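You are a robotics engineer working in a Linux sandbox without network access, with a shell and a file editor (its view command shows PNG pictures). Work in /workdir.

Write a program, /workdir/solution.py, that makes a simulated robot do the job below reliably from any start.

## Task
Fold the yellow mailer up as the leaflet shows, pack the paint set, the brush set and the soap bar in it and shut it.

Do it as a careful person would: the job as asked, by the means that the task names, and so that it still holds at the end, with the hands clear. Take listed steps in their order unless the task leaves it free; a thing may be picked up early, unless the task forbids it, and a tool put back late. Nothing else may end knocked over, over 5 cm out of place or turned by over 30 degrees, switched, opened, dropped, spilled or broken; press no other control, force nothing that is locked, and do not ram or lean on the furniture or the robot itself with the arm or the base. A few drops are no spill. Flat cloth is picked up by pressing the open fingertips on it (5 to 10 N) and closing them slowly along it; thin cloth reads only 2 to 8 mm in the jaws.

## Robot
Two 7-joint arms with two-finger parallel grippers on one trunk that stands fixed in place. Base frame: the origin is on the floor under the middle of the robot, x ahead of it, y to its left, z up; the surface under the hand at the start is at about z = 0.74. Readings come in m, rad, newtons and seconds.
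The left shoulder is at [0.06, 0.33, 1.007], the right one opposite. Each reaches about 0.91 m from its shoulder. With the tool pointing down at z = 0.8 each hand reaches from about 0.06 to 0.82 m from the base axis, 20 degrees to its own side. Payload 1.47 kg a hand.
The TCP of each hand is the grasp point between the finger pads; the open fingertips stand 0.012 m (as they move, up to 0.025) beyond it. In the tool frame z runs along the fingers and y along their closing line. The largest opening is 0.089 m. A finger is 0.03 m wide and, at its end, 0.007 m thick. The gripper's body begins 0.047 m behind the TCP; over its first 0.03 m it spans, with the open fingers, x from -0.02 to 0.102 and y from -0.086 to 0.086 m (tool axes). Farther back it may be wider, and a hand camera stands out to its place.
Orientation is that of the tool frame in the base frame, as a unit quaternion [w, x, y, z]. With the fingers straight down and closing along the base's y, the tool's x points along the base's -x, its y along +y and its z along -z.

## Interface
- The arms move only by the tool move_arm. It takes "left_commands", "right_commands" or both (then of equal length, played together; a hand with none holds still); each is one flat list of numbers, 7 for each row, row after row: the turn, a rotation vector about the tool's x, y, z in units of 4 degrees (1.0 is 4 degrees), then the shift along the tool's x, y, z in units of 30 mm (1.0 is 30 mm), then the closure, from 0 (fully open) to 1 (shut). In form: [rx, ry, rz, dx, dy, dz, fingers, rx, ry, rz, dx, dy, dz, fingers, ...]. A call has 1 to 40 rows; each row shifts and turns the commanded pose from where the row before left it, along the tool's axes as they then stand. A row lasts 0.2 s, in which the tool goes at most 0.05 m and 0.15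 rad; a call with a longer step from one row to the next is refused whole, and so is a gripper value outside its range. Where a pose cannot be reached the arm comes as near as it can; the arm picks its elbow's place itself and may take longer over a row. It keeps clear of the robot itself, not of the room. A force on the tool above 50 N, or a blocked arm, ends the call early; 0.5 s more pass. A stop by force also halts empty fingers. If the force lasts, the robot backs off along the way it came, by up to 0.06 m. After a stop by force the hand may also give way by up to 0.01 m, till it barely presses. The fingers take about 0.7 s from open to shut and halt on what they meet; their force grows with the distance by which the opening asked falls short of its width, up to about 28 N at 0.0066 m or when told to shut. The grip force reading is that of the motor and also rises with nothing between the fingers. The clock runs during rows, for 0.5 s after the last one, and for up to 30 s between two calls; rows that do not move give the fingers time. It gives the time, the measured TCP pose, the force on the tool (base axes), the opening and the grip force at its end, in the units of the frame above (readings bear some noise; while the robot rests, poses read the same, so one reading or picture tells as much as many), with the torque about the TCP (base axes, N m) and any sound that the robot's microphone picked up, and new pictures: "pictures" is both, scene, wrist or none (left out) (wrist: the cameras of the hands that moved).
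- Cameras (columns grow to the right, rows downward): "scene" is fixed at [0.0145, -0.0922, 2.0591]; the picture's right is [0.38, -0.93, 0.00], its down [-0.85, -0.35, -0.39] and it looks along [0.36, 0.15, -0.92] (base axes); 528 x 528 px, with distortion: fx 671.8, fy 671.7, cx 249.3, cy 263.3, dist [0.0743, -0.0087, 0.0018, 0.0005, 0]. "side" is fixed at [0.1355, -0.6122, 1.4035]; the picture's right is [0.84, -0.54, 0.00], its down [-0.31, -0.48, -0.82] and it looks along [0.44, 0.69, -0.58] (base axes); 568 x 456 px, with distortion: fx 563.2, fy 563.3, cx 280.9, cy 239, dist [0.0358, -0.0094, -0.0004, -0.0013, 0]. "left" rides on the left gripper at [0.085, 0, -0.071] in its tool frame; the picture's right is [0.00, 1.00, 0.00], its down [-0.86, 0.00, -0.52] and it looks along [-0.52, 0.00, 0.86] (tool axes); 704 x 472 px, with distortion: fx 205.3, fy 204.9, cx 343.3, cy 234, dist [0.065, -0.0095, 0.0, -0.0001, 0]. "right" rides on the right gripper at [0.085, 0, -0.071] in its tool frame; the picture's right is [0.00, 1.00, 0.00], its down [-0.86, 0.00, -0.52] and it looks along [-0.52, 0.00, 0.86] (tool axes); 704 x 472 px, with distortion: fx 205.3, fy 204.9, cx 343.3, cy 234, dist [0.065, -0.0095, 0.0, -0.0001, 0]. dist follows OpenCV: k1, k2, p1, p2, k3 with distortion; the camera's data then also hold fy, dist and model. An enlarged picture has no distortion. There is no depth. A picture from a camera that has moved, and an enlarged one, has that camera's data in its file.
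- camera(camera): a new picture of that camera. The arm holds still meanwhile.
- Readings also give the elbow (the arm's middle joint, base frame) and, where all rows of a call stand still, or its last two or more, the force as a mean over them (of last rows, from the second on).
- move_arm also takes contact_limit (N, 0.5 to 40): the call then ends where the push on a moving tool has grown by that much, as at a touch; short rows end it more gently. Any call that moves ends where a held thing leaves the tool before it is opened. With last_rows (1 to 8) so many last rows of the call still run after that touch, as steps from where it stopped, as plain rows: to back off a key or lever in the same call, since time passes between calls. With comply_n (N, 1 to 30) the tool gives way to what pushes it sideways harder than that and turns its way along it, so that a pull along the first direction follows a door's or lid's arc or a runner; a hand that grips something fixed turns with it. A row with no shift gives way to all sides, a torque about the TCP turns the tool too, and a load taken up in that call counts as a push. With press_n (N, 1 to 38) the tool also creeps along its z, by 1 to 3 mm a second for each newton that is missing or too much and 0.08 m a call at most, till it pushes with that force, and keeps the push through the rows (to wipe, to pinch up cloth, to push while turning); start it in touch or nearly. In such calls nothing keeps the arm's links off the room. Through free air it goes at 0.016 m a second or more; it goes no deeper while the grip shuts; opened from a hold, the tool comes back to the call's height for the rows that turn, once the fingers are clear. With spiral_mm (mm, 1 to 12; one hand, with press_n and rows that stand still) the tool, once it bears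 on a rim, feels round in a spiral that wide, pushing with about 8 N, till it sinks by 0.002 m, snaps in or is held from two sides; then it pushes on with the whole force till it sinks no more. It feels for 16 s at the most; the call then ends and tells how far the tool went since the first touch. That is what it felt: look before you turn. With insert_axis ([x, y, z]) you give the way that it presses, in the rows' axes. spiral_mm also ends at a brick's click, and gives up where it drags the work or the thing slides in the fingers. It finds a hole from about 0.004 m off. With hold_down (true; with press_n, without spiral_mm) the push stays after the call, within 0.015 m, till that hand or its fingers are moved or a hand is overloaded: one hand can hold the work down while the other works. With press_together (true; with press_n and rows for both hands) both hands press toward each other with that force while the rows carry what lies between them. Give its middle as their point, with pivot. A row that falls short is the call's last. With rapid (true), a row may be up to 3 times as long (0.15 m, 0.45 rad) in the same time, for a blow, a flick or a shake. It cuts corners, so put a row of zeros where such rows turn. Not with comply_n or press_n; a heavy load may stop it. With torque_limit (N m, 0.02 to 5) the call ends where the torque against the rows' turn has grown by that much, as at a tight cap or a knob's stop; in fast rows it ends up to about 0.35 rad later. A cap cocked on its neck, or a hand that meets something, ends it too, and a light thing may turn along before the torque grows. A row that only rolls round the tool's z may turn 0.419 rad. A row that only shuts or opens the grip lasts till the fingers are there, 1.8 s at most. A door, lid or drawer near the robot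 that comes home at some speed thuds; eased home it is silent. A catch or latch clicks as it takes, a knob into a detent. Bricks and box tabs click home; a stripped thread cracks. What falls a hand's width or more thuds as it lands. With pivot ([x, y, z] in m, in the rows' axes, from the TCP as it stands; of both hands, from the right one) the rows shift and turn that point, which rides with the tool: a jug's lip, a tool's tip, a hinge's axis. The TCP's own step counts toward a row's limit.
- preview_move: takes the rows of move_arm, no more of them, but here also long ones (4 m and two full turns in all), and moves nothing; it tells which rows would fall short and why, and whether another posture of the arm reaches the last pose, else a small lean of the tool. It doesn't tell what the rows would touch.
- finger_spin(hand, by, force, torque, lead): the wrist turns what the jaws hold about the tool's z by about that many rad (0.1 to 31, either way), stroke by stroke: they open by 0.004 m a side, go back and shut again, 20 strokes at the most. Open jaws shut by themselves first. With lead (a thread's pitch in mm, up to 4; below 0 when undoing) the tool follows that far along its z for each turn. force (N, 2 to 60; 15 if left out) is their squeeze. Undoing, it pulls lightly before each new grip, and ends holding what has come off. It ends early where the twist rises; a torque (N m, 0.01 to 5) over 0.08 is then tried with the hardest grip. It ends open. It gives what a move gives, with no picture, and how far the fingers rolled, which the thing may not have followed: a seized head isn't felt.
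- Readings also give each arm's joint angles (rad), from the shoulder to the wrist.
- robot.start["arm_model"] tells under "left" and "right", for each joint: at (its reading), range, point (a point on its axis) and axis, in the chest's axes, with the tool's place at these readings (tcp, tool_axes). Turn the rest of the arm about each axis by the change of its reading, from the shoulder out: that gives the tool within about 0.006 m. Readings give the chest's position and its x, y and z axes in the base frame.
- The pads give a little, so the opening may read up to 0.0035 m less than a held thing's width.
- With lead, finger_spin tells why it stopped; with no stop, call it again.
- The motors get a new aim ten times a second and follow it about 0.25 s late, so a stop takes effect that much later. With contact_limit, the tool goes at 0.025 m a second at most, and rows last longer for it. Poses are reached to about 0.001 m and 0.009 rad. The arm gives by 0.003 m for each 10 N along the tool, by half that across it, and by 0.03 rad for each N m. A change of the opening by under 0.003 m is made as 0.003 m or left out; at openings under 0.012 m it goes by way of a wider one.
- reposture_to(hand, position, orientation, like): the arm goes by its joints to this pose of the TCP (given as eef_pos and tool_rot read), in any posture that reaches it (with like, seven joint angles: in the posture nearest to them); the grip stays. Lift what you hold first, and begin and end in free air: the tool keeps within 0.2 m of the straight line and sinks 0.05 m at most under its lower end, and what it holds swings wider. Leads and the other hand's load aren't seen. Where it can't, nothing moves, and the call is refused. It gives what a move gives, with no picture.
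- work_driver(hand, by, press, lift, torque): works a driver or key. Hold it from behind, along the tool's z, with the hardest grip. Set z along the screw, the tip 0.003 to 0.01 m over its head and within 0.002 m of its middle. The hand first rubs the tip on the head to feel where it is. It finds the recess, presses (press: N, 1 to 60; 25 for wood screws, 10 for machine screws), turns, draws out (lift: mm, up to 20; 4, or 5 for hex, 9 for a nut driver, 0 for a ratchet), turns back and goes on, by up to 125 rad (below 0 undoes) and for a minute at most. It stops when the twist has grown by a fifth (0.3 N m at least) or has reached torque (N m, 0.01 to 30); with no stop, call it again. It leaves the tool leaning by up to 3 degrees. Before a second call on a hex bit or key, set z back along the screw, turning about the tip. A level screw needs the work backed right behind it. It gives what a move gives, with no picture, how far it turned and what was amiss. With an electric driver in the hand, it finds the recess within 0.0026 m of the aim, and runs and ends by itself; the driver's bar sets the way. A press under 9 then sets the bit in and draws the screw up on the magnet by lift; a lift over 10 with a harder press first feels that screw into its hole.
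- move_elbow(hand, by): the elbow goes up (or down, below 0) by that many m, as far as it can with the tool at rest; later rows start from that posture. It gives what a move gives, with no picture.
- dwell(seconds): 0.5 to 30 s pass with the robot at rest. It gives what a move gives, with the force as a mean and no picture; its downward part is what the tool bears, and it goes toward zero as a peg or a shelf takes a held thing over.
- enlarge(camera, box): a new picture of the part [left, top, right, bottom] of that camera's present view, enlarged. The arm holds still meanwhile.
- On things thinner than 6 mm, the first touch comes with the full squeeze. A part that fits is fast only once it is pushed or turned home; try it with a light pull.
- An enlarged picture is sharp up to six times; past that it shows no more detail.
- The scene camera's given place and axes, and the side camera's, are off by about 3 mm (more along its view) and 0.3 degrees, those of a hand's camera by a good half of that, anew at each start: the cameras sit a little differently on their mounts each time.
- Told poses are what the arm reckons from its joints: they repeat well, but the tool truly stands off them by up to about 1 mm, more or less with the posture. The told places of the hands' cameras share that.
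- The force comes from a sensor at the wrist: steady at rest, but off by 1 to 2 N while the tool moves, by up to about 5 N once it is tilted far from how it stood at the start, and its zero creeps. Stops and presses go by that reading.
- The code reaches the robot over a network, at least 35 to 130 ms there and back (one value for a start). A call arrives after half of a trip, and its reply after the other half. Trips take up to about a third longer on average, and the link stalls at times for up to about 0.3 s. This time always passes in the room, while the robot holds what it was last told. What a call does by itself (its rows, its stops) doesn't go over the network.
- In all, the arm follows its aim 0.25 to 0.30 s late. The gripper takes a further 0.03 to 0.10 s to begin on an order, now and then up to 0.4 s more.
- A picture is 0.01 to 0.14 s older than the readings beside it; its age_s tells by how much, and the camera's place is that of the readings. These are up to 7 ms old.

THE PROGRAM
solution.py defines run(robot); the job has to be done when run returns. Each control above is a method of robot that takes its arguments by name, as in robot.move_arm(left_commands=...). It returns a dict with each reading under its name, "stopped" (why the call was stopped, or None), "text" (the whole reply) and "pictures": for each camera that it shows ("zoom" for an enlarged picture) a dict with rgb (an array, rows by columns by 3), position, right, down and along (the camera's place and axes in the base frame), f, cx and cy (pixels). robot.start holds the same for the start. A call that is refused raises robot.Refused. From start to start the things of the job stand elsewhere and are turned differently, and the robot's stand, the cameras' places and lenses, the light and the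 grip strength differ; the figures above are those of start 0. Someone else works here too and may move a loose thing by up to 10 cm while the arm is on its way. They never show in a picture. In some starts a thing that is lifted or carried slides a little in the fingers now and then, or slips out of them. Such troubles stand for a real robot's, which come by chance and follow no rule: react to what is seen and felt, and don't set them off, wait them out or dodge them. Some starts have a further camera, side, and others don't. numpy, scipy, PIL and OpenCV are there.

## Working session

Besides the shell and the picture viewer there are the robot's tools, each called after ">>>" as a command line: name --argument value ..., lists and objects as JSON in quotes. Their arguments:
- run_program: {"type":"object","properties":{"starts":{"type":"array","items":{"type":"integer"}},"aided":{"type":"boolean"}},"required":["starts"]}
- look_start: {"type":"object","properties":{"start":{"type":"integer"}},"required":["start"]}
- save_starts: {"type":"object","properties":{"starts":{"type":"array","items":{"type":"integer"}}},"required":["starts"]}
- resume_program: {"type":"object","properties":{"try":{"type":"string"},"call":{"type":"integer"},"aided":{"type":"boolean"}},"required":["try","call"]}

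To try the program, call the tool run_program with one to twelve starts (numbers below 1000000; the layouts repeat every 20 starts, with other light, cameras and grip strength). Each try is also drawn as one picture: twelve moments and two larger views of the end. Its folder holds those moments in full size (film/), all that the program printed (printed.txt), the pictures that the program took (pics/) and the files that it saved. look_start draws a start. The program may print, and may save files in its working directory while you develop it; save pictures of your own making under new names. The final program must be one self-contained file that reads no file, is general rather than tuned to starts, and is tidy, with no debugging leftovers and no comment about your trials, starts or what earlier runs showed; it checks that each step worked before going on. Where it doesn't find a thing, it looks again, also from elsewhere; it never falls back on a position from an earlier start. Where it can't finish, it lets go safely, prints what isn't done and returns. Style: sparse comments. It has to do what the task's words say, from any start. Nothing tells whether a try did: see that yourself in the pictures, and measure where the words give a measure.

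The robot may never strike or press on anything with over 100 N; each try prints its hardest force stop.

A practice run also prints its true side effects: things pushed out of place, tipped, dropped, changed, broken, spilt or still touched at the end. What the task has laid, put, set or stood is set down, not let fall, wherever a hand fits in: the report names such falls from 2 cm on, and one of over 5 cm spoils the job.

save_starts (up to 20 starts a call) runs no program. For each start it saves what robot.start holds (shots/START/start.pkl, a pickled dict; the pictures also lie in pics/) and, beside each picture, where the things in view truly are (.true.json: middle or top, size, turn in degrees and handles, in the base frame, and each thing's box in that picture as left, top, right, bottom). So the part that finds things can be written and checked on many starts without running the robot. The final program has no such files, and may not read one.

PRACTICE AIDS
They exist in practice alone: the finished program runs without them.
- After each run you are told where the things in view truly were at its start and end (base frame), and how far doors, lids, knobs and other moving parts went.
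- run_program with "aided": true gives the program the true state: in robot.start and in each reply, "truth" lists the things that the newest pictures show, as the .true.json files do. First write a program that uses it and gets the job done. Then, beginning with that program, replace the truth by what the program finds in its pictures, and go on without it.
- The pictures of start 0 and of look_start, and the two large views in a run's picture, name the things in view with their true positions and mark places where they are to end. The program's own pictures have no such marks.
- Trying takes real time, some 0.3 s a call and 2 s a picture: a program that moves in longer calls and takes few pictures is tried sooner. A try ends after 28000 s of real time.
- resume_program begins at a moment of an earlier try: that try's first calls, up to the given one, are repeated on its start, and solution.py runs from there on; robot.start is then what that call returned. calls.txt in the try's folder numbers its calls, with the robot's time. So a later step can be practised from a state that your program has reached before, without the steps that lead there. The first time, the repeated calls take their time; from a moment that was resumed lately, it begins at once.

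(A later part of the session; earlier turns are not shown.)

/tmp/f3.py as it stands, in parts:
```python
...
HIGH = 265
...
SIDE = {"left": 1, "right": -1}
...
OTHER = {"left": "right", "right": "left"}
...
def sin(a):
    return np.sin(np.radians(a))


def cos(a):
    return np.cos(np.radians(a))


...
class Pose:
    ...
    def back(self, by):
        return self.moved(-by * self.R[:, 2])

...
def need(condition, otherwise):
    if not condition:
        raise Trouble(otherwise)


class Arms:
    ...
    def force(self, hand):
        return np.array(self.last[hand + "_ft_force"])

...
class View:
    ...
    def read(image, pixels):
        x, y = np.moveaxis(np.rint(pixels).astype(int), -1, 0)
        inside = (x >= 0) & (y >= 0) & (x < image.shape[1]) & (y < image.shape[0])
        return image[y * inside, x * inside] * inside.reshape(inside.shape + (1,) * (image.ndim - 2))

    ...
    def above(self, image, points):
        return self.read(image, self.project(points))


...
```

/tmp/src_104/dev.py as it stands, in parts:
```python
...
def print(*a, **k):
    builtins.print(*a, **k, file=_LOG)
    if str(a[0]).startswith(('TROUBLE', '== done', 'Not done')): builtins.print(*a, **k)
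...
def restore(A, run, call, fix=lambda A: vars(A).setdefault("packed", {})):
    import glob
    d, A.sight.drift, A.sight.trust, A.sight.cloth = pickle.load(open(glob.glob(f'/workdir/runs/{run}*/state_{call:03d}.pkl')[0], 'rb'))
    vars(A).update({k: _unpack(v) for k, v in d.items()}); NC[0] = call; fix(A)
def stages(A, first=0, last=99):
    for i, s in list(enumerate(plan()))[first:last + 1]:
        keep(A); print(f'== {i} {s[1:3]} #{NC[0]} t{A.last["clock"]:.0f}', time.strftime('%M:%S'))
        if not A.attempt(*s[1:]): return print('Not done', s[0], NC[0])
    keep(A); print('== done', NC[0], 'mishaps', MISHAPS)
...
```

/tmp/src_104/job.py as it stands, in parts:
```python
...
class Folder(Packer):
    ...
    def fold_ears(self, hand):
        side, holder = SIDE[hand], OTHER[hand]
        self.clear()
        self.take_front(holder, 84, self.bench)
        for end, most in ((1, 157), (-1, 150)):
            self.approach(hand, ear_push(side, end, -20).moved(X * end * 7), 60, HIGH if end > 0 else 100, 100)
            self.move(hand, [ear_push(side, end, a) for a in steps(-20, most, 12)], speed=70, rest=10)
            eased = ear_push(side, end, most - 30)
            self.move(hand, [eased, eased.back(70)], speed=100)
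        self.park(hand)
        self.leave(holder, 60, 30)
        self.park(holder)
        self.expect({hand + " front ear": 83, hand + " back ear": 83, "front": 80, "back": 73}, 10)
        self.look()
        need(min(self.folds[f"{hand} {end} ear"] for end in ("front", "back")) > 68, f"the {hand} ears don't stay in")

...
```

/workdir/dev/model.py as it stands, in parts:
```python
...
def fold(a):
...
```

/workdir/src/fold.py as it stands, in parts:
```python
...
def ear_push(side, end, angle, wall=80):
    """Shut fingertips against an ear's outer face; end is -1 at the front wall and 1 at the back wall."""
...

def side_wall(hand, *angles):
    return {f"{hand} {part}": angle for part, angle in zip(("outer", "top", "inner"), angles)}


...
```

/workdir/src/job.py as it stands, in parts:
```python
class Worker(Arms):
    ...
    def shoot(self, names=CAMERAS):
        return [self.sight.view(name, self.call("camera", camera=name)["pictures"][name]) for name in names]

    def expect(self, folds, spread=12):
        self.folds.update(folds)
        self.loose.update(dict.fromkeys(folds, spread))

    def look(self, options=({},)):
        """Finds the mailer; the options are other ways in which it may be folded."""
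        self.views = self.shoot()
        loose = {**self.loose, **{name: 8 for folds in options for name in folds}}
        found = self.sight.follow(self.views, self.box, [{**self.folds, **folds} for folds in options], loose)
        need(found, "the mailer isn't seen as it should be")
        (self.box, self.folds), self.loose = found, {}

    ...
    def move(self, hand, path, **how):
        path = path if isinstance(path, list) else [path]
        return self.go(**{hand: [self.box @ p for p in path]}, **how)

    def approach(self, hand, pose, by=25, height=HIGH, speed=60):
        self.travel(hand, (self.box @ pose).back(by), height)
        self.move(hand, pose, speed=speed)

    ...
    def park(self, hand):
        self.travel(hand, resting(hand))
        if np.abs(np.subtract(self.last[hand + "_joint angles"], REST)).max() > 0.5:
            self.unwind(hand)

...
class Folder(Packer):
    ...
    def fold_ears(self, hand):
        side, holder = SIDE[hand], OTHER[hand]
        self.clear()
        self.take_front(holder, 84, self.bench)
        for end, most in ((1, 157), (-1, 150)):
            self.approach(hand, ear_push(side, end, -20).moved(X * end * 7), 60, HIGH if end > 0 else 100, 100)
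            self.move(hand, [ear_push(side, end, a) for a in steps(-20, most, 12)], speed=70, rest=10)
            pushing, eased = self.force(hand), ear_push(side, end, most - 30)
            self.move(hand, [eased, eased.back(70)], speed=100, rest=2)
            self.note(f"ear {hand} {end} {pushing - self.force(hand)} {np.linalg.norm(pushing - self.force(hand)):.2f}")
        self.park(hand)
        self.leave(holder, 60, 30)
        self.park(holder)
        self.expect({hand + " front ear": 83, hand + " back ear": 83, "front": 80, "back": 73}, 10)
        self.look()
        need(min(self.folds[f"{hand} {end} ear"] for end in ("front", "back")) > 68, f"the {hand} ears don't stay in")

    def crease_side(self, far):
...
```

```bash
cd /workdir && grep -hE '^ +(ear|air) ' runs/106_*/log.txt | sort | cut -c1-70
./mk <<'E'
def trial(A):
    restore(A, '105_start159', 224)
    real, n = Folder.crease_side, [0]
    def crease(s, far):
        n[0] += 1
        if n[0] == 1:
            s.folds[far + " outer"] = 16
            return print('  crease skipped on purpose')
        real(s, far)
    Folder.crease_side = crease
    stages(A, 6)
E
```

```text
   air left -1 [ 0.   0.1 -0.1] 0.14 #139
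   air left -1 [ 0.  -0.2  0.1] 0.22 #152
   air left -1 [-0.3 -0.6  0. ] 0.67 #193
   air left 1 [-0.2 -0.2 -0.2] 0.35 #189
   air left 1 [-0.4  0.1  0. ] 0.41 #148
   air left 1 [0.  0.1 0.2] 0.22 #135
   air right -1 [ 0.1  0.  -0.2] 0.22 #161
   air right -1 [ 0.2 -0.4 -0.1] 0.46 #148
   air right -1 [ 0.7  0.2 -0.1] 0.73 #202
   air right 1 [-0.1 -0.1  0.1] 0.17 #144
   air right 1 [-0.2  0.2 -0.3] 0.41 #157
   air right 1 [-0.5 -0.3  0.2] 0.62 #198
   ear left -1 [ 0.6  0.  -0.2] 0.63 #101
   ear left -1 [0.7 0.  0.2] 0.73 #113
   ear left -1 [0.7 0.4 0.3] 0.86 #154
   ear left 1 [-0.3  0.1  0.3] 0.44 #97
   ear left 1 [-0.7  0.6  0.7] 1.16 #150
   ear left 1 [-0.8  0.   0.4] 0.89 #109
   ear right -1 [ 0.5 -0.5  0.4] 0.81 #124
   ear right -1 [ 0.6 -0.4  0.3] 0.78 #178
   ear right -1 [0.5 0.1 0.1] 0.52 #137
   ear right 1 [-0.2 -0.2  0.3] 0.41 #120
   ear right 1 [-0.5 -0.1  0.2] 0.55 #133
   ear right 1 [0.  0.1 0.2] 0.22 #174
```

>>> resume_program --try "105_start159" --call 224 --aided true

```text
start 159: the program ran to its end; ended at 915 s after 218 calls; force stops 0; side effects: none; picture: runs/107_start159/film.png
truly, at the start (base frame, m): yellow mailer middle [0.563, 0.087, 0.741], turned -78.0 degrees; paint set middle [0.6, 0.406, 0.749], turned 152.0 degrees; yellow mailer inside top [0.567, 0.088, 0.743], turned -78.0 degrees; brush set middle [0.631, -0.227, 0.748], turned 127.0 degrees; soap bar middle [0.825, 0.364, 0.749], turned -159.0 degrees; yellow mailer right front ear middle [0.497, -0.046, 0.741], turned to -0.0 degrees (shut 90.0, open 0.0); yellow mailer right wall top middle [0.595, -0.069, 0.741], turned to 0.0 degrees (shut 90.0, open 0.0); yellow mailer right inner wall middle [0.602, -0.103, 0.741],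 turned to 0.0 degrees (shut 90.0, open 0.0); yellow mailer right outer wall middle [0.588, -0.035, 0.741], turned to 0.0 degrees (shut 90.0, open 0.0); yellow mailer front wall middle [0.472, 0.068, 0.741], turned to 0.0 degrees (shut 90.0, open 0.0); yellow mailer right back ear middle [0.676, -0.009, 0.741], turned to 0.0 degrees (shut 90.0, open 0.0); yellow mailer left front ear middle [0.449, 0.184, 0.741], turned to -0.0 degrees (shut 90.0, open 0.0); yellow mailer back wall middle [0.654, 0.106, 0.741], turned to -0.0 degrees (shut 90.0, open 0.0); yellow mailer left outer wall middle [0.538, 0.21, 0.741], turned to 0.0 degrees (shut 90.0, open 0.0); yellow mailer right lid wing middle [0.766, 0.021, 0.741], turned to 0.0 degrees (shut 90.0, open 0.0)
truly, at the end (base frame, m): yellow mailer middle [0.528, -0.003, 0.741], turned -89.0 degrees; paint set middle [0.528, 0.015, 0.752], turned 2.0 degrees; yellow mailer inside top [0.532, -0.003, 0.743], turned -89.0 degrees; brush set middle [0.519, -0.005, 0.769], turned 90.0 degrees; soap bar middle [0.522, -0.054, 0.752], turned 1.0 degrees; yellow mailer right wall top middle [0.529, -0.093, 0.804], turned to 92.8 degrees (shut 90.0, open 0.0); yellow mailer left wall top middle [0.526, 0.088, 0.804], turned to 93.3 degrees (shut 90.0, open 0.0); yellow mailer right front ear middle [0.495, -0.093, 0.772], turned to 89.5 degrees (shut 90.0, open 0.0); yellow mailer left front ear middle [0.492, 0.087, 0.772], turned to 89.5 degrees (shut 90.0, open 0.0); yellow mailer right outer wall middle [0.53, -0.096, 0.773], turned to 89.6 degrees (shut 90.0, open 0.0); yellow mailer left outer wall middle [0.526, 0.091, 0.773], turned to 89.6 degrees (shut 90.0, open 0.0); yellow mailer right lid wing middle [0.53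, -0.085, 0.779], turned to 89.0 degrees (shut 90.0, open 0.0); yellow mailer right inner wall middle [0.529, -0.089, 0.773], turned to 86.6 degrees (shut 90.0, open 0.0); yellow mailer left lid wing middle [0.527, 0.08, 0.779], turned to 89.0 degrees (shut 90.0, open 0.0); yellow mailer left inner wall middle [0.526, 0.084, 0.773], turned to 86.1 degrees (shut 90.0, open 0.0); yellow mailer right back ear middle [0.563, -0.092, 0.771], turned to 89.6 degrees (shut 90.0, open 0.0)
truly, parts that move: yellow mailer right front ear turns from 90 (shut) to 0 (open) degrees: -0 at the start, -1 to 150.9 on the way, 89.5 at the end; yellow mailer right wall top turns from 90 (shut) to 0 (open) degrees: 0 at the start, 0 to 98.2 on the way, 92.8 at the end; yellow mailer right inner wall turns from 90 (shut) to 0 (open) degrees: 0 at the start, 0 to 109.5 on the way, 86.6 at the end; yellow mailer right outer wall turns from 90 (shut) to 0 (open) degrees: 0 at the start, 0 to 93 on the way, 89.6 at the end; yellow mailer front wall turns from 90 (shut) to 0 (open) degrees: 0 at the start, 0 to 134.9 on the way, 89.2 at the end; yellow mailer right back ear turns from 90 (shut) to 0 (open) degrees: 0 at the start, -1.3 to 150 on the way, 89.6 at the end; yellow mailer left front ear turns from 90 (shut) to 0 (open) degrees: -0 at the start, -1 to 148.5 on the way, 89.5 at the end; yellow mailer back wall turns from 90 (shut) to 0 (open) degrees: -0 at the start, -0 to 136.1 on the way, 91.2 at the end
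== done 442 mishaps ["#244 the left wall isn't between the jaws"]
```

```bash
cd /workdir && python3 - <<'E'
def sub(f,a,b):
    s=open(f).read(); assert s.count(a)==1,(f,a,s.count(a)); open(f,'w').write(s.replace(a,b))
sub('src/job.py','''            pushing, eased = self.force(hand), ear_push(side, end, most - 30)
            self.move(hand, [eased, eased.back(70)], speed=100, rest=2)
            self.note(f"ear {hand} {end} {pushing - self.force(hand)} {np.linalg.norm(pushing - self.force(hand)):.2f}")
''','''            eased = ear_push(side, end, most - 30)
            self.move(hand, [eased, eased.back(70)], speed=100)
        # From here an ear that is still out would be seen against the table.
        view = self.shoot([hand])[0]
        out = [view.above(view.card, self.box @ ear_out(side, end)).mean() for end in (1, -1)]
        self.note(f"ears {hand} {out}")
''')
sub('src/job.py','''        self.expect({hand + " front ear": 83, hand + " back ear": 83, "front": 80, "back": 73}, 10)
        self.look()
        need(min(self.folds[f"{hand} {end} ear"] for end in ("front", "back")) > 68, f"the {hand} ears don't stay in")
''','''        need(max(out) < 0.5, f"the {hand} ears don't stay in")
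        self.expect({hand + " front ear": 83, hand + " back ear": 83, "front": 80, "back": 73}, 10)
        self.look()
''')
sub('src/fold.py','''def side_wall(hand, *angles):''','''def ear_out(side, end, wall=80):
    """Points of an ear that stands straight out from its wall."""
    return np.array([(end * (61.5 + up * cos(wall)), side * v, up * sin(wall)) for v in (120, 128, 136) for up in (28, 35, 42)])


def side_wall(hand, *angles):''')
E
./mk <<'E'
def trial(A):
    real = Folder.take_front
    def take(s, holder, angle, place, lean=12):
        real(s, holder, angle, place, lean)
        if angle == 84:
            hand = OTHER[holder]; side = SIDE[hand]
            s.approach(hand, ear_push(side, -1, 120).back(70), 60, HIGH, 100)
            view = s.shoot([hand])[0]
            print('  control', hand, [view.above(view.card, s.box @ ear_out(side, end)).mean() for end in (1, -1)])
            s.park(hand)
    Folder.take_front = take
    stages(A, 0, 4)
E
```

```text
(no output)
```

>>> run_program --starts '[138,151]' --aided true

```text
start 138: the program ran to its end; ended at 307 s after 141 calls; force stops 0; side effects: none; picture: runs/108_start138/film.png
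truly, at the start (base frame, m): yellow mailer middle [0.354, 0.093, 0.741], turned -93.0 degrees; paint set middle [0.39, 0.465, 0.749], turned 149.0 degrees; yellow mailer inside top [0.358, 0.093, 0.743], turned -93.0 degrees; brush set middle [0.336, -0.245, 0.748], turned -72.0 degrees; soap bar middle [0.651, 0.383, 0.749], turned 110.0 degrees; yellow mailer right back ear middle [0.44, -0.028, 0.741], turned to 0.0 degrees (shut 90.0, open 0.0); yellow mailer back wall middle [0.447, 0.089, 0.741], turned to -0.0 degrees (shut 90.0, open 0.0); yellow mailer right lid wing middle [0.534, -0.021, 0.741], turned to 0.0 degrees (shut 90.0, open 0.0); yellow mailer lid middle [0.538, 0.084, 0.741], turned to -0.0 degrees (shut 90.0, open 0.0); yellow mailer right outer wall middle [0.348, -0.032, 0.741], turned to 0.0 degrees (shut 90.0, open 0.0); yellow mailer right wall top middle [0.346, -0.066, 0.741], turned to 0.0 degrees (shut 90.0, open 0.0); yellow mailer left inner wall middle [0.363, 0.287, 0.741], turned to 0.0 degrees (shut 90.0, open 0.0); yellow mailer right inner wall middle [0.344, -0.101, 0.741], turned to 0.0 degrees (shut 90.0, open 0.0); yellow mailer tuck flap middle [0.626, 0.08, 0.741], turned to -0.0 degrees (shut 90.0, open 0.0); yellow mailer left back ear middle [0.451, 0.206, 0.741], turned to 0.0 degrees (shut 90.0, open 0.0); yellow mailer left lid wing middle [0.544, 0.189, 0.741], turned to 0.0 degrees (shut 90.0, open 0.0)
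truly, at the end (base frame, m): yellow mailer middle [0.52, 0.0, 0.741], turned -90.0 degrees; paint set middle [0.39, 0.465, 0.749], turned 149.0 degrees; yellow mailer inside top [0.524, 0.0, 0.743], turned -90.0 degrees; brush set middle [0.522, -0.41, 0.748], turned 0.0 degrees; soap bar middle [0.651, 0.383, 0.749], turned 110.0 degrees; yellow mailer left inner wall middle [0.52, 0.194, 0.742], turned to 0.0 degrees (shut 90.0, open 0.0); yellow mailer right inner wall middle [0.52, -0.194, 0.742], turned to 0.0 degrees (shut 90.0, open 0.0); yellow mailer left wall top middle [0.52, 0.16, 0.742], turned to -0.0 degrees (shut 90.0, open 0.0); yellow mailer right wall top middle [0.52, -0.16, 0.742], turned to -0.0 degrees (shut 90.0, open 0.0); yellow mailer left front ear middle [0.48, 0.093, 0.776], turned to 82.7 degrees (shut 90.0, open 0.0); yellow mailer right front ear middle [0.48, -0.093, 0.776], turned to 82.6 degrees (shut 90.0, open 0.0); yellow mailer left lid wing middle [0.617, 0.105, 0.86], turned to 0.2 degrees (shut 90.0, open 0.0); yellow mailer right lid wing middle [0.617, -0.106, 0.86], turned to 0.2 degrees (shut 90.0, open 0.0); yellow mailer left outer wall middle [0.52, 0.125, 0.742], turned to 0.1 degrees (shut 90.0, open 0.0); yellow mailer right outer wall middle [0.52, -0.125, 0.742], turned to 0.0 degrees (shut 90.0, open 0.0); yellow mailer left back ear middle [0.564, 0.093, 0.778], turned to 83.5 degrees (shut 90.0, open 0.0)
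truly, parts that move: yellow mailer right back ear turns from 90 (shut) to 0 (open) degrees: 0 at the start, -1.3 to 151.5 on the way, 83.5 at the end; yellow mailer back wall turns from 90 (shut) to 0 (open) degrees: -0 at the start, -0.2 to 136.1 on the way, 73 at the end; yellow mailer right lid wing turns from 90 (shut) to 0 (open) degrees: 0 at the start, 0 to 0.2 on the way, 0.2 at the end; yellow mailer lid turns from 90 (shut) to 0 (open) degrees: -0 at the start, -0 to 1.3 on the way, -0 at the end; yellow mailer right outer wall turns from 90 (shut) to 0 (open) degrees: 0 at the start, 0 to 0.2 on the way, 0 at the end; yellow mailer right wall top turns from 90 (shut) to 0 (open) degrees: 0 at the start, -0.1 to 0 on the way, -0 at the end; yellow mailer left inner wall turns from 90 (shut) to 0 (open) degrees: 0 at the start, 0 to 0.1 on the way, 0 at the end; yellow mailer right inner wall turns from 90 (shut) to 0 (open) degrees: 0 at the start, 0 to 0.1 on the way, 0 at the end
== done 141 mishaps []

start 151: the program ran to its end; ended at 342 s after 163 calls; force stops 0; side effects: none; picture: runs/108_start151/film.png
truly, at the start (base frame, m): yellow mailer middle [0.454, -0.043, 0.741], turned -87.0 degrees; paint set middle [0.491, 0.246, 0.749], turned 61.0 degrees; yellow mailer inside top [0.458, -0.043, 0.743], turned -87.0 degrees; brush set middle [0.369, -0.49, 0.748], turned 85.0 degrees; soap bar middle [0.585, 0.145, 0.749], turned -108.0 degrees; yellow mailer left inner wall middle [0.444, 0.151, 0.741], turned to 0.0 degrees (shut 90.0, open 0.0); yellow mailer left wall top middle [0.445, 0.117, 0.741], turned to 0.0 degrees (shut 90.0, open 0.0); yellow mailer left outer wall middle [0.447, 0.082, 0.741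], turned to 0.0 degrees (shut 90.0, open 0.0); yellow mailer left front ear middle [0.356, 0.07, 0.741], turned to -0.0 degrees (shut 90.0, open 0.0); yellow mailer left back ear middle [0.539, 0.079, 0.741], turned to 0.0 degrees (shut 90.0, open 0.0); yellow mailer right wall top middle [0.462, -0.202, 0.741], turned to 0.0 degrees (shut 90.0, open 0.0); yellow mailer right inner wall middle [0.464, -0.237, 0.741], turned to 0.0 degrees (shut 90.0, open 0.0); yellow mailer right front ear middle [0.368, -0.165, 0.741], turned to -0.0 degrees (shut 90.0, open 0.0); yellow mailer right outer wall middle [0.46, -0.168, 0.741], turned to 0.0 degrees (shut 90.0, open 0.0); yellow mailer right back ear middle [0.551, -0.155, 0.741], turned to 0.0 degrees (shut 90.0, open 0.0); yellow mailer front wall middle [0.361, -0.048, 0.741], turned to 0.0 degrees (shut 90.0, open 0.0)
truly, at the end (base frame, m): yellow mailer middle [0.52, 0.001, 0.741], turned -90.0 degrees; paint set middle [0.52, 0.505, 0.749], turned 0.0 degrees; yellow mailer inside top [0.524, 0.001, 0.743], turned -90.0 degrees; brush set middle [0.369, -0.49, 0.748], turned 85.0 degrees; soap bar middle [0.519, 0.412, 0.749], turned 0.0 degrees; yellow mailer left inner wall middle [0.52, 0.195, 0.742], turned to 0.0 degrees (shut 90.0, open 0.0); yellow mailer right inner wall middle [0.52, -0.193, 0.742], turned to 0.0 degrees (shut 90.0, open 0.0); yellow mailer left wall top middle [0.52, 0.161, 0.742], turned to -0.0 degrees (shut 90.0, open 0.0); yellow mailer right wall top middle [0.52, -0.159, 0.742], turned to -0.0 degrees (shut 90.0, open 0.0); yellow mailer left front ear middle [0.48, 0.094, 0.776], turned to 82.6 degrees (shut 90.0, open 0.0); yellow mailer right front ear middle [0.481,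 -0.093, 0.776], turned to 81.8 degrees (shut 90.0, open 0.0); yellow mailer left lid wing middle [0.617, 0.106, 0.86], turned to 0.2 degrees (shut 90.0, open 0.0); yellow mailer right lid wing middle [0.618, -0.104, 0.86], turned to 0.1 degrees (shut 90.0, open 0.0); yellow mailer left outer wall middle [0.52, 0.126, 0.742], turned to 0.1 degrees (shut 90.0, open 0.0); yellow mailer right outer wall middle [0.52, -0.124, 0.742], turned to 0.1 degrees (shut 90.0, open 0.0); yellow mailer left back ear middle [0.564, 0.094, 0.778], turned to 82.9 degrees (shut 90.0, open 0.0)
truly, parts that move: yellow mailer left inner wall turns from 90 (shut) to 0 (open) degrees: 0 at the start, 0 to 0.1 on the way, 0 at the end; yellow mailer left wall top turns from 90 (shut) to 0 (open) degrees: 0 at the start, -0.1 to 0 on the way, -0 at the end; yellow mailer left outer wall turns from 90 (shut) to 0 (open) degrees: 0 at the start, 0 to 0.8 on the way, 0.1 at the end; yellow mailer left front ear turns from 90 (shut) to 0 (open) degrees: -0 at the start, -0.5 to 150.2 on the way, 82.6 at the end; yellow mailer left back ear turns from 90 (shut) to 0 (open) degrees: 0 at the start, -1.2 to 150.8 on the way, 82.9 at the end; yellow mailer right wall top turns from 90 (shut) to 0 (open) degrees: 0 at the start, 0 to 0 on the way, -0 at the end; yellow mailer right inner wall turns from 90 (shut) to 0 (open) degrees: 0 at the start, 0 to 0 on the way, 0 at the end; yellow mailer right front ear turns from 90 (shut) to 0 (open) degrees: -0 at the start, -0.5 to 149 on the way, 81.8 at the end
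== done 163 mishaps []
```

```bash
cd /workdir && grep -hE '^ +(ears|control) ' runs/108_*/log.txt | cut -c1-100
```

```text
  control left [np.float64(1.0), np.float64(1.0)]
   ears left [np.float64(0.0), np.float64(0.0)] #106
  control right [np.float64(1.0), np.float64(1.0)]
   ears right [np.float64(0.0), np.float64(0.0)] #134
  control left [np.float64(1.0), np.float64(1.0)]
   ears left [np.float64(0.0), np.float64(0.0)] #127
  control right [np.float64(1.0), np.float64(1.0)]
   ears right [np.float64(0.0), np.float64(0.0)] #156
```

```bash
cd /workdir && ./mkfinal && cp solution.py /tmp/final_109.py && rm -rf /tmp/src_109 && cp -r src /tmp/src_109 && diff /tmp/final_104.py solution.py; python3 -m pyflakes solution.py 2>&1 | head
```

```text
1537 lines
353,354c353,355
< def side_wall(hand, *angles):
<     return {f"{hand} {part}": angle for part, angle in zip(("outer", "top", "inner"), angles)}
---
> def ear_out(side, end, wall=80):
>     """Points of an ear that stands straight out from its wall."""
>     return np.array([(end * (61.5 + up * cos(wall)), side * v, up * sin(wall)) for v in (120, 128, 136) for up in (28, 35, 42)])
357,358c358,359
< def side_locked(hand):
<     return {**side_wall(hand, 90, 90, 90), "front": 89, "back": 89, hand + " front ear": 90, hand + " back ear": 90}
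---
> def side_wall(hand, *angles):
>     return {f"{hand} {part}": angle for part, angle in zip(("outer", "top", "inner"), angles)}
361,362c362,365
< def side_sprung(hand):
<     return side_wall(hand, 50, 45, 66)
---
> def side_states(hand):
>     """How a side wall may be found: locked, sprung open, partly rolled, creased or flat."""
>     locked = {**side_wall(hand, 90, 90, 90), "front": 89, "back": 89, hand + " front ear": 90, hand + " back ear": 90}
>     return [locked] + [side_wall(hand, *angles) for angles in ((50, 45, 66), (50, 54, 17), (50, 20, 20), (27, 0, 0), (0, 0, 0))]
1310a1314,1316
>         # From here an ear that is still out would be seen against the table.
>         view = self.shoot([hand])[0]
>         out = [view.above(view.card, self.box @ ear_out(side, end)).mean() for end in (1, -1)]
1313a1320
>         need(max(out) < 0.5, f"the {hand} ears don't stay in")
1316d1322
<         need(min(self.folds[f"{hand} {end} ear"] for end in ("front", "back")) > 68, f"the {hand} ears don't stay in")
1328c1334,1335
<         self.expect({far + " outer": 27})
---
>         self.look([{far + " outer": angle} for angle in (27, 0)])
>         need(self.folds[far + " outer"] > 18, f"the {far} side flap doesn't stay off the table")
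1347a1355
>         need(self.gap(hand) > 6, f"the {hand} wall isn't between the jaws")
1361c1369
<         if self.folds[hand + " outer"] < 15:
---
>         if self.folds[hand + " outer"] <= 18:
1418,1419c1426,1427
<         self.look([side_locked(hand), side_sprung(hand)])
<         need(self.folds[hand + " outer"] > 80, f"the {hand} wall has sprung open")
---
>         self.look(side_states(hand))
>         need(self.folds[hand + " outer"] > 80, f"the {hand} wall isn't locked upright")
1516,1517c1524
<         walls = [side_wall(hand, *angles) for angles in ((0, 0, 0), (27, 0, 0), (50, 20, 20), (50, 54, 17))]
<         yield f"roll the {hand} wall over and lock it", "roll_side", (hand,), walls + [side_sprung(hand), side_locked(hand)]
---
>         yield f"roll the {hand} wall over and lock it", "roll_side", (hand,), side_states(hand)
python3.13: No module named pyflakes
```

>>> run_program --starts '[168,169,170,171,172,173,174,176,177,179,181,187]'

```text
start 168: the program ran to its end; ended at 870 s after 425 calls; force stops 0; side effects: none; picture: runs/109_start168/film.png
truly, at the start (base frame, m): yellow mailer middle [0.551, 0.031, 0.741], turned -104.0 degrees; paint set middle [0.732, 0.356, 0.749], turned -86.0 degrees; yellow mailer inside top [0.555, 0.03, 0.743], turned -104.0 degrees; brush set middle [0.573, -0.369, 0.748], turned -91.0 degrees; soap bar middle [0.529, 0.318, 0.749], turned 82.0 degrees; yellow mailer right front ear middle [0.433, -0.06, 0.741], turned to -0.0 degrees (shut 90.0, open 0.0); yellow mailer right wall top middle [0.511, -0.124, 0.741], turned to 0.0 degrees (shut 90.0, open 0.0); yellow mailer right outer wall middle [0.52, -0.09, 0.741], turned to 0.0 degrees (shut 90.0, open 0.0); yellow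 mailer right inner wall middle [0.503, -0.157, 0.741], turned to 0.0 degrees (shut 90.0, open 0.0); yellow mailer left front ear middle [0.491, 0.168, 0.741], turned to -0.0 degrees (shut 90.0, open 0.0); yellow mailer front wall middle [0.461, 0.054, 0.741], turned to 0.0 degrees (shut 90.0, open 0.0); yellow mailer right back ear middle [0.611, -0.105, 0.741], turned to 0.0 degrees (shut 90.0, open 0.0); yellow mailer left outer wall middle [0.581, 0.152, 0.741], turned to 0.0 degrees (shut 90.0, open 0.0); yellow mailer left wall top middle [0.59, 0.186, 0.741], turned to 0.0 degrees (shut 90.0, open 0.0); yellow mailer left inner wall middle [0.598, 0.219, 0.741], turned to 0.0 degrees (shut 90.0, open 0.0); yellow mailer back wall middle [0.641, 0.008, 0.741], turned to -0.0 degrees (shut 90.0, open 0.0)
truly, at the end (base frame, m): yellow mailer middle [0.52, 0.0, 0.741], turned -89.0 degrees; paint set middle [0.523, 0.018, 0.752], turned 1.0 degrees; yellow mailer inside top [0.524, 0.0, 0.743], turned -89.0 degrees; brush set middle [0.507, -0.005, 0.769], turned -89.0 degrees; yellow mailer left wall top middle [0.519, 0.09, 0.804], turned to 92.8 degrees (shut 90.0, open 0.0); yellow mailer right wall top middle [0.522, -0.09, 0.804], turned to 93.0 degrees (shut 90.0, open 0.0); yellow mailer right front ear middle [0.488, -0.091, 0.772], turned to 89.5 degrees (shut 90.0, open 0.0); yellow mailer left front ear middle [0.484, 0.089, 0.772], turned to 89.5 degrees (shut 90.0, open 0.0); yellow mailer left outer wall middle [0.518, 0.093, 0.773], turned to 89.6 degrees (shut 90.0, open 0.0); yellow mailer right outer wall middle [0.522, -0.094, 0.773], turned to 89.6 degrees (shut 90.0, open 0.0); yellow mailer left lid wing middle [0.519, 0.082, 0.779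], turned to 89.0 degrees (shut 90.0, open 0.0); yellow mailer right lid wing middle [0.522, -0.083, 0.779], turned to 89.0 degrees (shut 90.0, open 0.0); yellow mailer left inner wall middle [0.519, 0.086, 0.773], turned to 86.5 degrees (shut 90.0, open 0.0); yellow mailer right inner wall middle [0.522, -0.087, 0.773], turned to 86.4 degrees (shut 90.0, open 0.0); yellow mailer left back ear middle [0.552, 0.09, 0.771], turned to 89.6 degrees (shut 90.0, open 0.0); yellow mailer right back ear middle [0.556, -0.09, 0.771], turned to 89.6 degrees (shut 90.0, open 0.0)
truly, parts that move: yellow mailer right front ear turns from 90 (shut) to 0 (open) degrees: -0 at the start, -0.7 to 149.5 on the way, 89.5 at the end; yellow mailer right wall top turns from 90 (shut) to 0 (open) degrees: 0 at the start, -0.1 to 98.1 on the way, 93 at the end; yellow mailer right outer wall turns from 90 (shut) to 0 (open) degrees: 0 at the start, 0 to 93 on the way, 89.6 at the end; yellow mailer right inner wall turns from 90 (shut) to 0 (open) degrees: 0 at the start, 0 to 109.6 on the way, 86.4 at the end; yellow mailer left front ear turns from 90 (shut) to 0 (open) degrees: -0 at the start, -0.7 to 148.3 on the way, 89.5 at the end; yellow mailer front wall turns from 90 (shut) to 0 (open) degrees: 0 at the start, 0 to 134.7 on the way, 89.2 at the end; yellow mailer right back ear turns from 90 (shut) to 0 (open) degrees: 0 at the start, -1.3 to 151.7 on the way, 89.6 at the end; yellow mailer left outer wall turns from 90 (shut) to 0 (open) degrees: 0 at the start, 0 to 90.4 on the way, 89.6 at the end
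The mailer is packed and shut.

start 169: the program ran to its end; ended at 937 s after 444 calls; force stops 0; side effects: none; picture: runs/109_start169/film.png
truly, at the start (base frame, m): yellow mailer middle [0.59, 0.009, 0.741], turned -129.0 degrees; paint set middle [0.59, 0.293, 0.749], turned 24.0 degrees; yellow mailer inside top [0.593, 0.007, 0.743], turned -129.0 degrees; brush set middle [0.58, -0.431, 0.748], turned 9.0 degrees; soap bar middle [0.772, 0.337, 0.749], turned 107.0 degrees; yellow mailer right inner wall middle [0.467, -0.141, 0.741], turned to 0.0 degrees (shut 90.0, open 0.0); yellow mailer right wall top middle [0.489, -0.114, 0.741], turned to 0.0 degrees (shut 90.0, open 0.0); yellow mailer right outer wall middle [0.511, -0.087, 0.741], turned to 0.0 degrees (shut 90.0, open 0.0); yellow mailer right front ear middle [0.445, -0.023, 0.741], turned to -0.0 degrees (shut 90.0, open 0.0); yellow mailer right back ear middle [0.587, -0.14, 0.741], turned to 0.0 degrees (shut 90.0, open 0.0); yellow mailer front wall middle [0.519, 0.068, 0.741], turned to 0.0 degrees (shut 90.0, open 0.0); yellow mailer back wall middle [0.662, -0.05, 0.741], turned to -0.0 degrees (shut 90.0, open 0.0); yellow mailer right lid wing middle [0.667, -0.19, 0.741], turned to 0.0 degrees (shut 90.0, open 0.0); yellow mailer left front ear middle [0.594, 0.158, 0.741], turned to -0.0 degrees (shut 90.0, open 0.0); yellow mailer lid middle [0.733, -0.108, 0.741], turned to -0.0 degrees (shut 90.0, open 0.0); yellow mailer left outer wall middle [0.67, 0.106, 0.741], turned to 0.0 degrees (shut 90.0, open 0.0)
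truly, at the end (base frame, m): yellow mailer middle [0.523, -0.001, 0.741], turned -89.0 degrees; paint set middle [0.523, 0.018, 0.752], turned -179.0 degrees; yellow mailer inside top [0.527, -0.001, 0.743], turned -89.0 degrees; brush set middle [0.512, -0.002, 0.769], turned -89.0 degrees; soap bar middle [0.517, -0.051, 0.752], turned 1.0 degrees; yellow mailer right wall top middle [0.525, -0.091, 0.804], turned to 92.9 degrees (shut 90.0, open 0.0); yellow mailer left wall top middle [0.522, 0.089, 0.804], turned to 93.0 degrees (shut 90.0, open 0.0); yellow mailer right front ear middle [0.491, -0.092, 0.772], turned to 89.5 degrees (shut 90.0, open 0.0); yellow mailer left front ear middle [0.487, 0.088, 0.772], turned to 89.5 degrees (shut 90.0, open 0.0); yellow mailer right outer wall middle [0.525, -0.095, 0.773], turned to 89.6 degrees (shut 90.0, open 0.0); yellow mailer left outer wall middle [0.522, 0.092, 0.773], turned to 89.6 degrees (shut 90.0, open 0.0); yellow mailer right lid wing middle [0.525, -0.083, 0.779], turned to 89.0 degrees (shut 90.0, open 0.0); yellow mailer right inner wall middle [0.525, -0.087, 0.773], turned to 86.5 degrees (shut 90.0, open 0.0); yellow mailer left lid wing middle [0.522, 0.081, 0.779], turned to 89.0 degrees (shut 90.0, open 0.0); yellow mailer left inner wall middle [0.522, 0.085, 0.773], turned to 86.4 degrees (shut 90.0, open 0.0); yellow mailer right back ear middle [0.558, -0.091, 0.771], turned to 89.6 degrees (shut 90.0, open 0.0)
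truly, parts that move: yellow mailer right inner wall turns from 90 (shut) to 0 (open) degrees: 0 at the start, 0 to 109.2 on the way, 86.5 at the end; yellow mailer right wall top turns from 90 (shut) to 0 (open) degrees: 0 at the start, -0.1 to 98.1 on the way, 92.9 at the end; yellow mailer right outer wall turns from 90 (shut) to 0 (open) degrees: 0 at the start, 0 to 93.2 on the way, 89.6 at the end; yellow mailer right front ear turns from 90 (shut) to 0 (open) degrees: -0 at the start, -0.2 to 149.3 on the way, 89.5 at the end; yellow mailer right back ear turns from 90 (shut) to 0 (open) degrees: 0 at the start, -1.2 to 152.4 on the way, 89.6 at the end; yellow mailer front wall turns from 90 (shut) to 0 (open) degrees: 0 at the start, 0 to 134.3 on the way, 89.2 at the end; yellow mailer back wall turns from 90 (shut) to 0 (open) degrees: -0 at the start, -0 to 136.3 on the way, 91.2 at the end; yellow mailer right lid wing turns from 90 (shut) to 0 (open) degrees: 0 at the start, 0 to 93.8 on the way, 89 at the end
The mailer is packed and shut.

start 170: the program ran to its end; ended at 866 s after 409 calls; force stops 0; side effects: none; picture: runs/109_start170/film.png
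truly, at the start (base frame, m): yellow mailer middle [0.557, 0.033, 0.741], turned -105.0 degrees; paint set middle [0.788, 0.374, 0.749], turned 14.0 degrees; yellow mailer inside top [0.56, 0.032, 0.743], turned -105.0 degrees; brush set middle [0.579, -0.353, 0.748], turned 174.0 degrees; soap bar middle [0.745, 0.169, 0.749], turned -3.0 degrees; yellow mailer right inner wall middle [0.506, -0.154, 0.741], turned to 0.0 degrees (shut 90.0, open 0.0); yellow mailer right wall top middle [0.515, -0.121, 0.741], turned to 0.0 degrees (shut 90.0, open 0.0); yellow mailer right front ear middle [0.437, -0.056, 0.741], turned to -0.0 degrees (shut 90.0, open 0.0); yellow mailer right outer wall middle [0.524, -0.088, 0.741], turned to 0.0 degrees (shut 90.0, open 0.0); yellow mailer left front ear middle [0.499, 0.17, 0.741], turned to -0.0 degrees (shut 90.0, open 0.0); yellow mailer right back ear middle [0.614, -0.104, 0.741], turned to 0.0 degrees (shut 90.0, open 0.0); yellow mailer front wall middle [0.467, 0.057, 0.741], turned to 0.0 degrees (shut 90.0, open 0.0); yellow mailer left outer wall middle [0.589, 0.154, 0.741], turned to 0.0 degrees (shut 90.0, open 0.0); yellow mailer left wall top middle [0.598, 0.187, 0.741], turned to 0.0 degrees (shut 90.0, open 0.0); yellow mailer left inner wall middle [0.607, 0.22, 0.741], turned to 0.0 degrees (shut 90.0, open 0.0); yellow mailer back wall middle [0.646, 0.009, 0.741], turned to -0.0 degrees (shut 90.0, open 0.0)
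truly, at the end (base frame, m): yellow mailer middle [0.524, -0.002, 0.741], turned -89.0 degrees; paint set middle [0.529, 0.017, 0.752], turned -179.0 degrees; yellow mailer inside top [0.528, -0.002, 0.743], turned -89.0 degrees; brush set middle [0.512, -0.004, 0.769], turned 90.0 degrees; soap bar middle [0.517, -0.052, 0.752], turned 180.0 degrees; yellow mailer right wall top middle [0.525, -0.092, 0.804], turned to 92.8 degrees (shut 90.0, open 0.0); yellow mailer left wall top middle [0.523, 0.088, 0.804], turned to 93.0 degrees (shut 90.0, open 0.0); yellow mailer right front ear middle [0.49, -0.092, 0.772], turned to 89.5 degrees (shut 90.0, open 0.0); yellow mailer left front ear middle [0.488, 0.088, 0.772], turned to 89.5 degrees (shut 90.0, open 0.0); yellow mailer right outer wall middle [0.525, -0.095, 0.773], turned to 89.6 degrees (shut 90.0, open 0.0); yellow mailer left outer wall middle [0.523, 0.092, 0.773], turned to 89.6 degrees (shut 90.0, open 0.0); yellow mailer right lid wing middle [0.525, -0.084, 0.779], turned to 89.0 degrees (shut 90.0, open 0.0); yellow mailer right inner wall middle [0.525, -0.088, 0.773], turned to 86.5 degrees (shut 90.0, open 0.0); yellow mailer left lid wing middle [0.523, 0.081, 0.779], turned to 89.0 degrees (shut 90.0, open 0.0); yellow mailer left inner wall middle [0.523, 0.085, 0.773], turned to 86.3 degrees (shut 90.0, open 0.0); yellow mailer right back ear middle [0.558, -0.091, 0.771], turned to 89.6 degrees (shut 90.0, open 0.0)
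truly, parts that move: yellow mailer right inner wall turns from 90 (shut) to 0 (open) degrees: 0 at the start, 0 to 109.4 on the way, 86.5 at the end; yellow mailer right wall top turns from 90 (shut) to 0 (open) degrees: 0 at the start, 0 to 98.1 on the way, 92.8 at the end; yellow mailer right front ear turns from 90 (shut) to 0 (open) degrees: -0 at the start, -0.2 to 149.7 on the way, 89.5 at the end; yellow mailer right outer wall turns from 90 (shut) to 0 (open) degrees: 0 at the start, 0 to 92.6 on the way, 89.6 at the end; yellow mailer left front ear turns from 90 (shut) to 0 (open) degrees: -0 at the start, -0.2 to 149.3 on the way, 89.5 at the end; yellow mailer right back ear turns from 90 (shut) to 0 (open) degrees: 0 at the start, -1.3 to 150.7 on the way, 89.6 at the end; yellow mailer front wall turns from 90 (shut) to 0 (open) degrees: 0 at the start, 0 to 134.3 on the way, 89.2 at the end; yellow mailer left outer wall turns from 90 (shut) to 0 (open) degrees: 0 at the start, 0 to 90.4 on the way, 89.6 at the end
The mailer is packed and shut.

start 171: the program ran to its end; ended at 812 s after 385 calls; force stops 0; side effects: none; picture: runs/109_start171/film.png
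truly, at the start (base frame, m): yellow mailer middle [0.454, -0.043, 0.741], turned -87.0 degrees; paint set middle [0.491, 0.246, 0.749], turned 61.0 degrees; yellow mailer inside top [0.458, -0.043, 0.743], turned -87.0 degrees; brush set middle [0.369, -0.49, 0.748], turned 85.0 degrees; soap bar middle [0.585, 0.145, 0.749], turned -108.0 degrees; yellow mailer right inner wall middle [0.464, -0.237, 0.741], turned to 0.0 degrees (shut 90.0, open 0.0); yellow mailer right wall top middle [0.462, -0.202, 0.741], turned to 0.0 degrees (shut 90.0, open 0.0); yellow mailer right outer wall middle [0.46, -0.168, 0.741], turned to 0.0 degrees (shut 90.0, open 0.0); yellow mailer right back ear middle [0.551, -0.155, 0.741], turned to 0.0 degrees (shut 90.0, open 0.0); yellow mailer left inner wall middle [0.444, 0.151, 0.741], turned to 0.0 degrees (shut 90.0, open 0.0); yellow mailer left wall top middle [0.445, 0.117, 0.741], turned to 0.0 degrees (shut 90.0, open 0.0); yellow mailer right front ear middle [0.368, -0.165, 0.741], turned to -0.0 degrees (shut 90.0, open 0.0); yellow mailer left outer wall middle [0.447, 0.082, 0.741], turned to 0.0 degrees (shut 90.0, open 0.0); yellow mailer left front ear middle [0.356, 0.07, 0.741], turned to -0.0 degrees (shut 90.0, open 0.0); yellow mailer left back ear middle [0.539, 0.079, 0.741], turned to 0.0 degrees (shut 90.0, open 0.0); yellow mailer right lid wing middle [0.644, -0.138, 0.741], turned to 0.0 degrees (shut 90.0, open 0.0)
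truly, at the end (base frame, m): yellow mailer middle [0.526, 0.0, 0.741], turned -89.0 degrees; paint set middle [0.529, 0.019, 0.752], turned -179.0 degrees; yellow mailer inside top [0.53, 0.0, 0.743], turned -89.0 degrees; brush set middle [0.515, -0.001, 0.769], turned 90.0 degrees; soap bar middle [0.522, -0.05, 0.752], turned -179.0 degrees; yellow mailer left wall top middle [0.525, 0.09, 0.804], turned to 93.0 degrees (shut 90.0, open 0.0); yellow mailer right wall top middle [0.527, -0.091, 0.804], turned to 92.9 degrees (shut 90.0, open 0.0); yellow mailer right front ear middle [0.493, -0.091, 0.772], turned to 89.5 degrees (shut 90.0, open 0.0); yellow mailer left front ear middle [0.49, 0.089, 0.772], turned to 89.5 degrees (shut 90.0, open 0.0); yellow mailer left outer wall middle [0.524, 0.093, 0.773], turned to 89.6 degrees (shut 90.0, open 0.0); yellow mailer right outer wall middle [0.527, -0.094, 0.773], turned to 89.6 degrees (shut 90.0, open 0.0); yellow mailer left lid wing middle [0.525, 0.082, 0.779], turned to 89.0 degrees (shut 90.0, open 0.0); yellow mailer right lid wing middle [0.527, -0.083, 0.779], turned to 89.0 degrees (shut 90.0, open 0.0); yellow mailer left inner wall middle [0.525, 0.086, 0.773], turned to 86.3 degrees (shut 90.0, open 0.0); yellow mailer right inner wall middle [0.527, -0.087, 0.773], turned to 86.5 degrees (shut 90.0, open 0.0); yellow mailer left back ear middle [0.558, 0.09, 0.771], turned to 89.6 degrees (shut 90.0, open 0.0)
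truly, parts that move: yellow mailer right inner wall turns from 90 (shut) to 0 (open) degrees: 0 at the start, 0 to 109 on the way, 86.5 at the end; yellow mailer right wall top turns from 90 (shut) to 0 (open) degrees: 0 at the start, 0 to 98.8 on the way, 92.9 at the end; yellow mailer right outer wall turns from 90 (shut) to 0 (open) degrees: 0 at the start, 0 to 93.2 on the way, 89.6 at the end; yellow mailer right back ear turns from 90 (shut) to 0 (open) degrees: 0 at the start, -1.3 to 153.2 on the way, 89.6 at the end; yellow mailer left inner wall turns from 90 (shut) to 0 (open) degrees: 0 at the start, 0 to 107.7 on the way, 86.3 at the end; yellow mailer left wall top turns from 90 (shut) to 0 (open) degrees: 0 at the start, 0 to 98.4 on the way, 93 at the end; yellow mailer right front ear turns from 90 (shut) to 0 (open) degrees: -0 at the start, -0.5 to 149.5 on the way, 89.5 at the end; yellow mailer left outer wall turns from 90 (shut) to 0 (open) degrees: 0 at the start, 0 to 90.4 on the way, 89.6 at the end
The mailer is packed and shut.

start 172: the program ran to its end; ended at 845 s after 386 calls; force stops 0; side effects: none; picture: runs/109_start172/film.png
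truly, at the start (base frame, m): yellow mailer middle [0.544, 0.091, 0.741], turned -122.0 degrees; paint set middle [0.507, 0.473, 0.749], turned 18.0 degrees; yellow mailer inside top [0.548, 0.089, 0.743], turned -122.0 degrees; brush set middle [0.47, -0.236, 0.748], turned 122.0 degrees; soap bar middle [0.627, 0.465, 0.749], turned -31.0 degrees; yellow mailer left front ear middle [0.528, 0.24, 0.741], turned to -0.0 degrees (shut 90.0, open 0.0); yellow mailer right back ear middle [0.56, -0.057, 0.741], turned to 0.0 degrees (shut 90.0, open 0.0); yellow mailer right outer wall middle [0.478, -0.015, 0.741], turned to 0.0 degrees (shut 90.0, open 0.0); yellow mailer right wall top middle [0.46, -0.044, 0.741], turned to 0.0 degrees (shut 90.0, open 0.0); yellow mailer right inner wall middle [0.442, -0.073, 0.741], turned to 0.0 degrees (shut 90.0, open 0.0); yellow mailer right lid wing middle [0.646, -0.096, 0.741], turned to 0.0 degrees (shut 90.0, open 0.0); yellow mailer back wall middle [0.623, 0.042, 0.741], turned to -0.0 degrees (shut 90.0, open 0.0); yellow mailer left inner wall middle [0.647, 0.256, 0.741], turned to 0.0 degrees (shut 90.0, open 0.0); yellow mailer left wall top middle [0.629, 0.227, 0.741], turned to 0.0 degrees (shut 90.0, open 0.0); yellow mailer right front ear middle [0.404, 0.04, 0.741], turned to -0.0 degrees (shut 90.0, open 0.0); yellow mailer lid middle [0.701, -0.006, 0.741], turned to -0.0 degrees (shut 90.0, open 0.0)
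truly, at the end (base frame, m): yellow mailer middle [0.525, -0.002, 0.741], turned -90.0 degrees; paint set middle [0.526, 0.015, 0.752], turned -179.0 degrees; yellow mailer inside top [0.529, -0.002, 0.743], turned -90.0 degrees; brush set middle [0.51, -0.005, 0.769], turned 90.0 degrees; soap bar middle [0.517, -0.054, 0.752], turned 180.0 degrees; yellow mailer right wall top middle [0.526, -0.092, 0.804], turned to 93.0 degrees (shut 90.0, open 0.0); yellow mailer left wall top middle [0.525, 0.088, 0.804], turned to 93.1 degrees (shut 90.0, open 0.0); yellow mailer right front ear middle [0.491, -0.092, 0.772], turned to 89.5 degrees (shut 90.0, open 0.0); yellow mailer left front ear middle [0.49, 0.088, 0.772], turned to 89.5 degrees (shut 90.0, open 0.0); yellow mailer right outer wall middle [0.526, -0.096, 0.773], turned to 89.6 degrees (shut 90.0, open 0.0); yellow mailer left outer wall middle [0.525, 0.091, 0.773], turned to 89.6 degrees (shut 90.0, open 0.0); yellow mailer right lid wing middle [0.526, -0.085, 0.779], turned to 89.0 degrees (shut 90.0, open 0.0); yellow mailer right inner wall middle [0.526, -0.089, 0.773], turned to 86.3 degrees (shut 90.0, open 0.0); yellow mailer left lid wing middle [0.525, 0.08, 0.779], turned to 89.0 degrees (shut 90.0, open 0.0); yellow mailer left inner wall middle [0.525, 0.084, 0.773], turned to 86.3 degrees (shut 90.0, open 0.0); yellow mailer right back ear middle [0.559, -0.092, 0.771], turned to 89.6 degrees (shut 90.0, open 0.0)
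truly, parts that move: yellow mailer left front ear turns from 90 (shut) to 0 (open) degrees: -0 at the start, -0.5 to 150.2 on the way, 89.5 at the end; yellow mailer right back ear turns from 90 (shut) to 0 (open) degrees: 0 at the start, -1.3 to 152.2 on the way, 89.6 at the end; yellow mailer right outer wall turns from 90 (shut) to 0 (open) degrees: 0 at the start, 0 to 92.5 on the way, 89.6 at the end; yellow mailer right wall top turns from 90 (shut) to 0 (open) degrees: 0 at the start, -0.1 to 98.3 on the way, 93 at the end; yellow mailer right inner wall turns from 90 (shut) to 0 (open) degrees: 0 at the start, 0 to 109 on the way, 86.3 at the end; yellow mailer right lid wing turns from 90 (shut) to 0 (open) degrees: 0 at the start, 0 to 94.1 on the way, 89 at the end; yellow mailer back wall turns from 90 (shut) to 0 (open) degrees: -0 at the start, -0.1 to 136.1 on the way, 91.2 at the end; yellow mailer left inner wall turns from 90 (shut) to 0 (open) degrees: 0 at the start, 0 to 109.3 on the way, 86.3 at the end
The mailer is packed and shut.

start 173: the program ran to its end; ended at 887 s after 420 calls; force stops 0; side effects: none; picture: runs/109_start173/film.png
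truly, at the start (base frame, m): yellow mailer middle [0.402, -0.009, 0.741], turned -65.0 degrees; paint set middle [0.495, 0.432, 0.749], turned 66.0 degrees; yellow mailer inside top [0.406, -0.007, 0.743], turned -65.0 degrees; brush set middle [0.376, -0.388, 0.748], turned -108.0 degrees; soap bar middle [0.515, 0.271, 0.749], turned -168.0 degrees; yellow mailer front wall middle [0.318, -0.048, 0.741], turned to 0.0 degrees (shut 90.0, open 0.0); yellow mailer right front ear middle [0.369, -0.154, 0.741], turned to -0.0 degrees (shut 90.0, open 0.0); yellow mailer right outer wall middle [0.455, -0.122, 0.741], turned to 0.0 degrees (shut 90.0, open 0.0); yellow mailer left back ear middle [0.435, 0.137, 0.741], turned to 0.0 degrees (shut 90.0, open 0.0); yellow mailer right wall top middle [0.47, -0.153, 0.741], turned to 0.0 degrees (shut 90.0, open 0.0); yellow mailer left inner wall middle [0.319, 0.167, 0.741], turned to 0.0 degrees (shut 90.0, open 0.0); yellow mailer left wall top middle [0.334, 0.136, 0.741], turned to 0.0 degrees (shut 90.0, open 0.0); yellow mailer left lid wing middle [0.525, 0.166, 0.741], turned to 0.0 degrees (shut 90.0, open 0.0); yellow mailer left outer wall middle [0.349, 0.105, 0.741], turned to 0.0 degrees (shut 90.0, open 0.0); yellow mailer right inner wall middle [0.485, -0.184, 0.741], turned to 0.0 degrees (shut 90.0, open 0.0); yellow mailer right back ear middle [0.535, -0.076, 0.741], turned to 0.0 degrees (shut 90.0, open 0.0)
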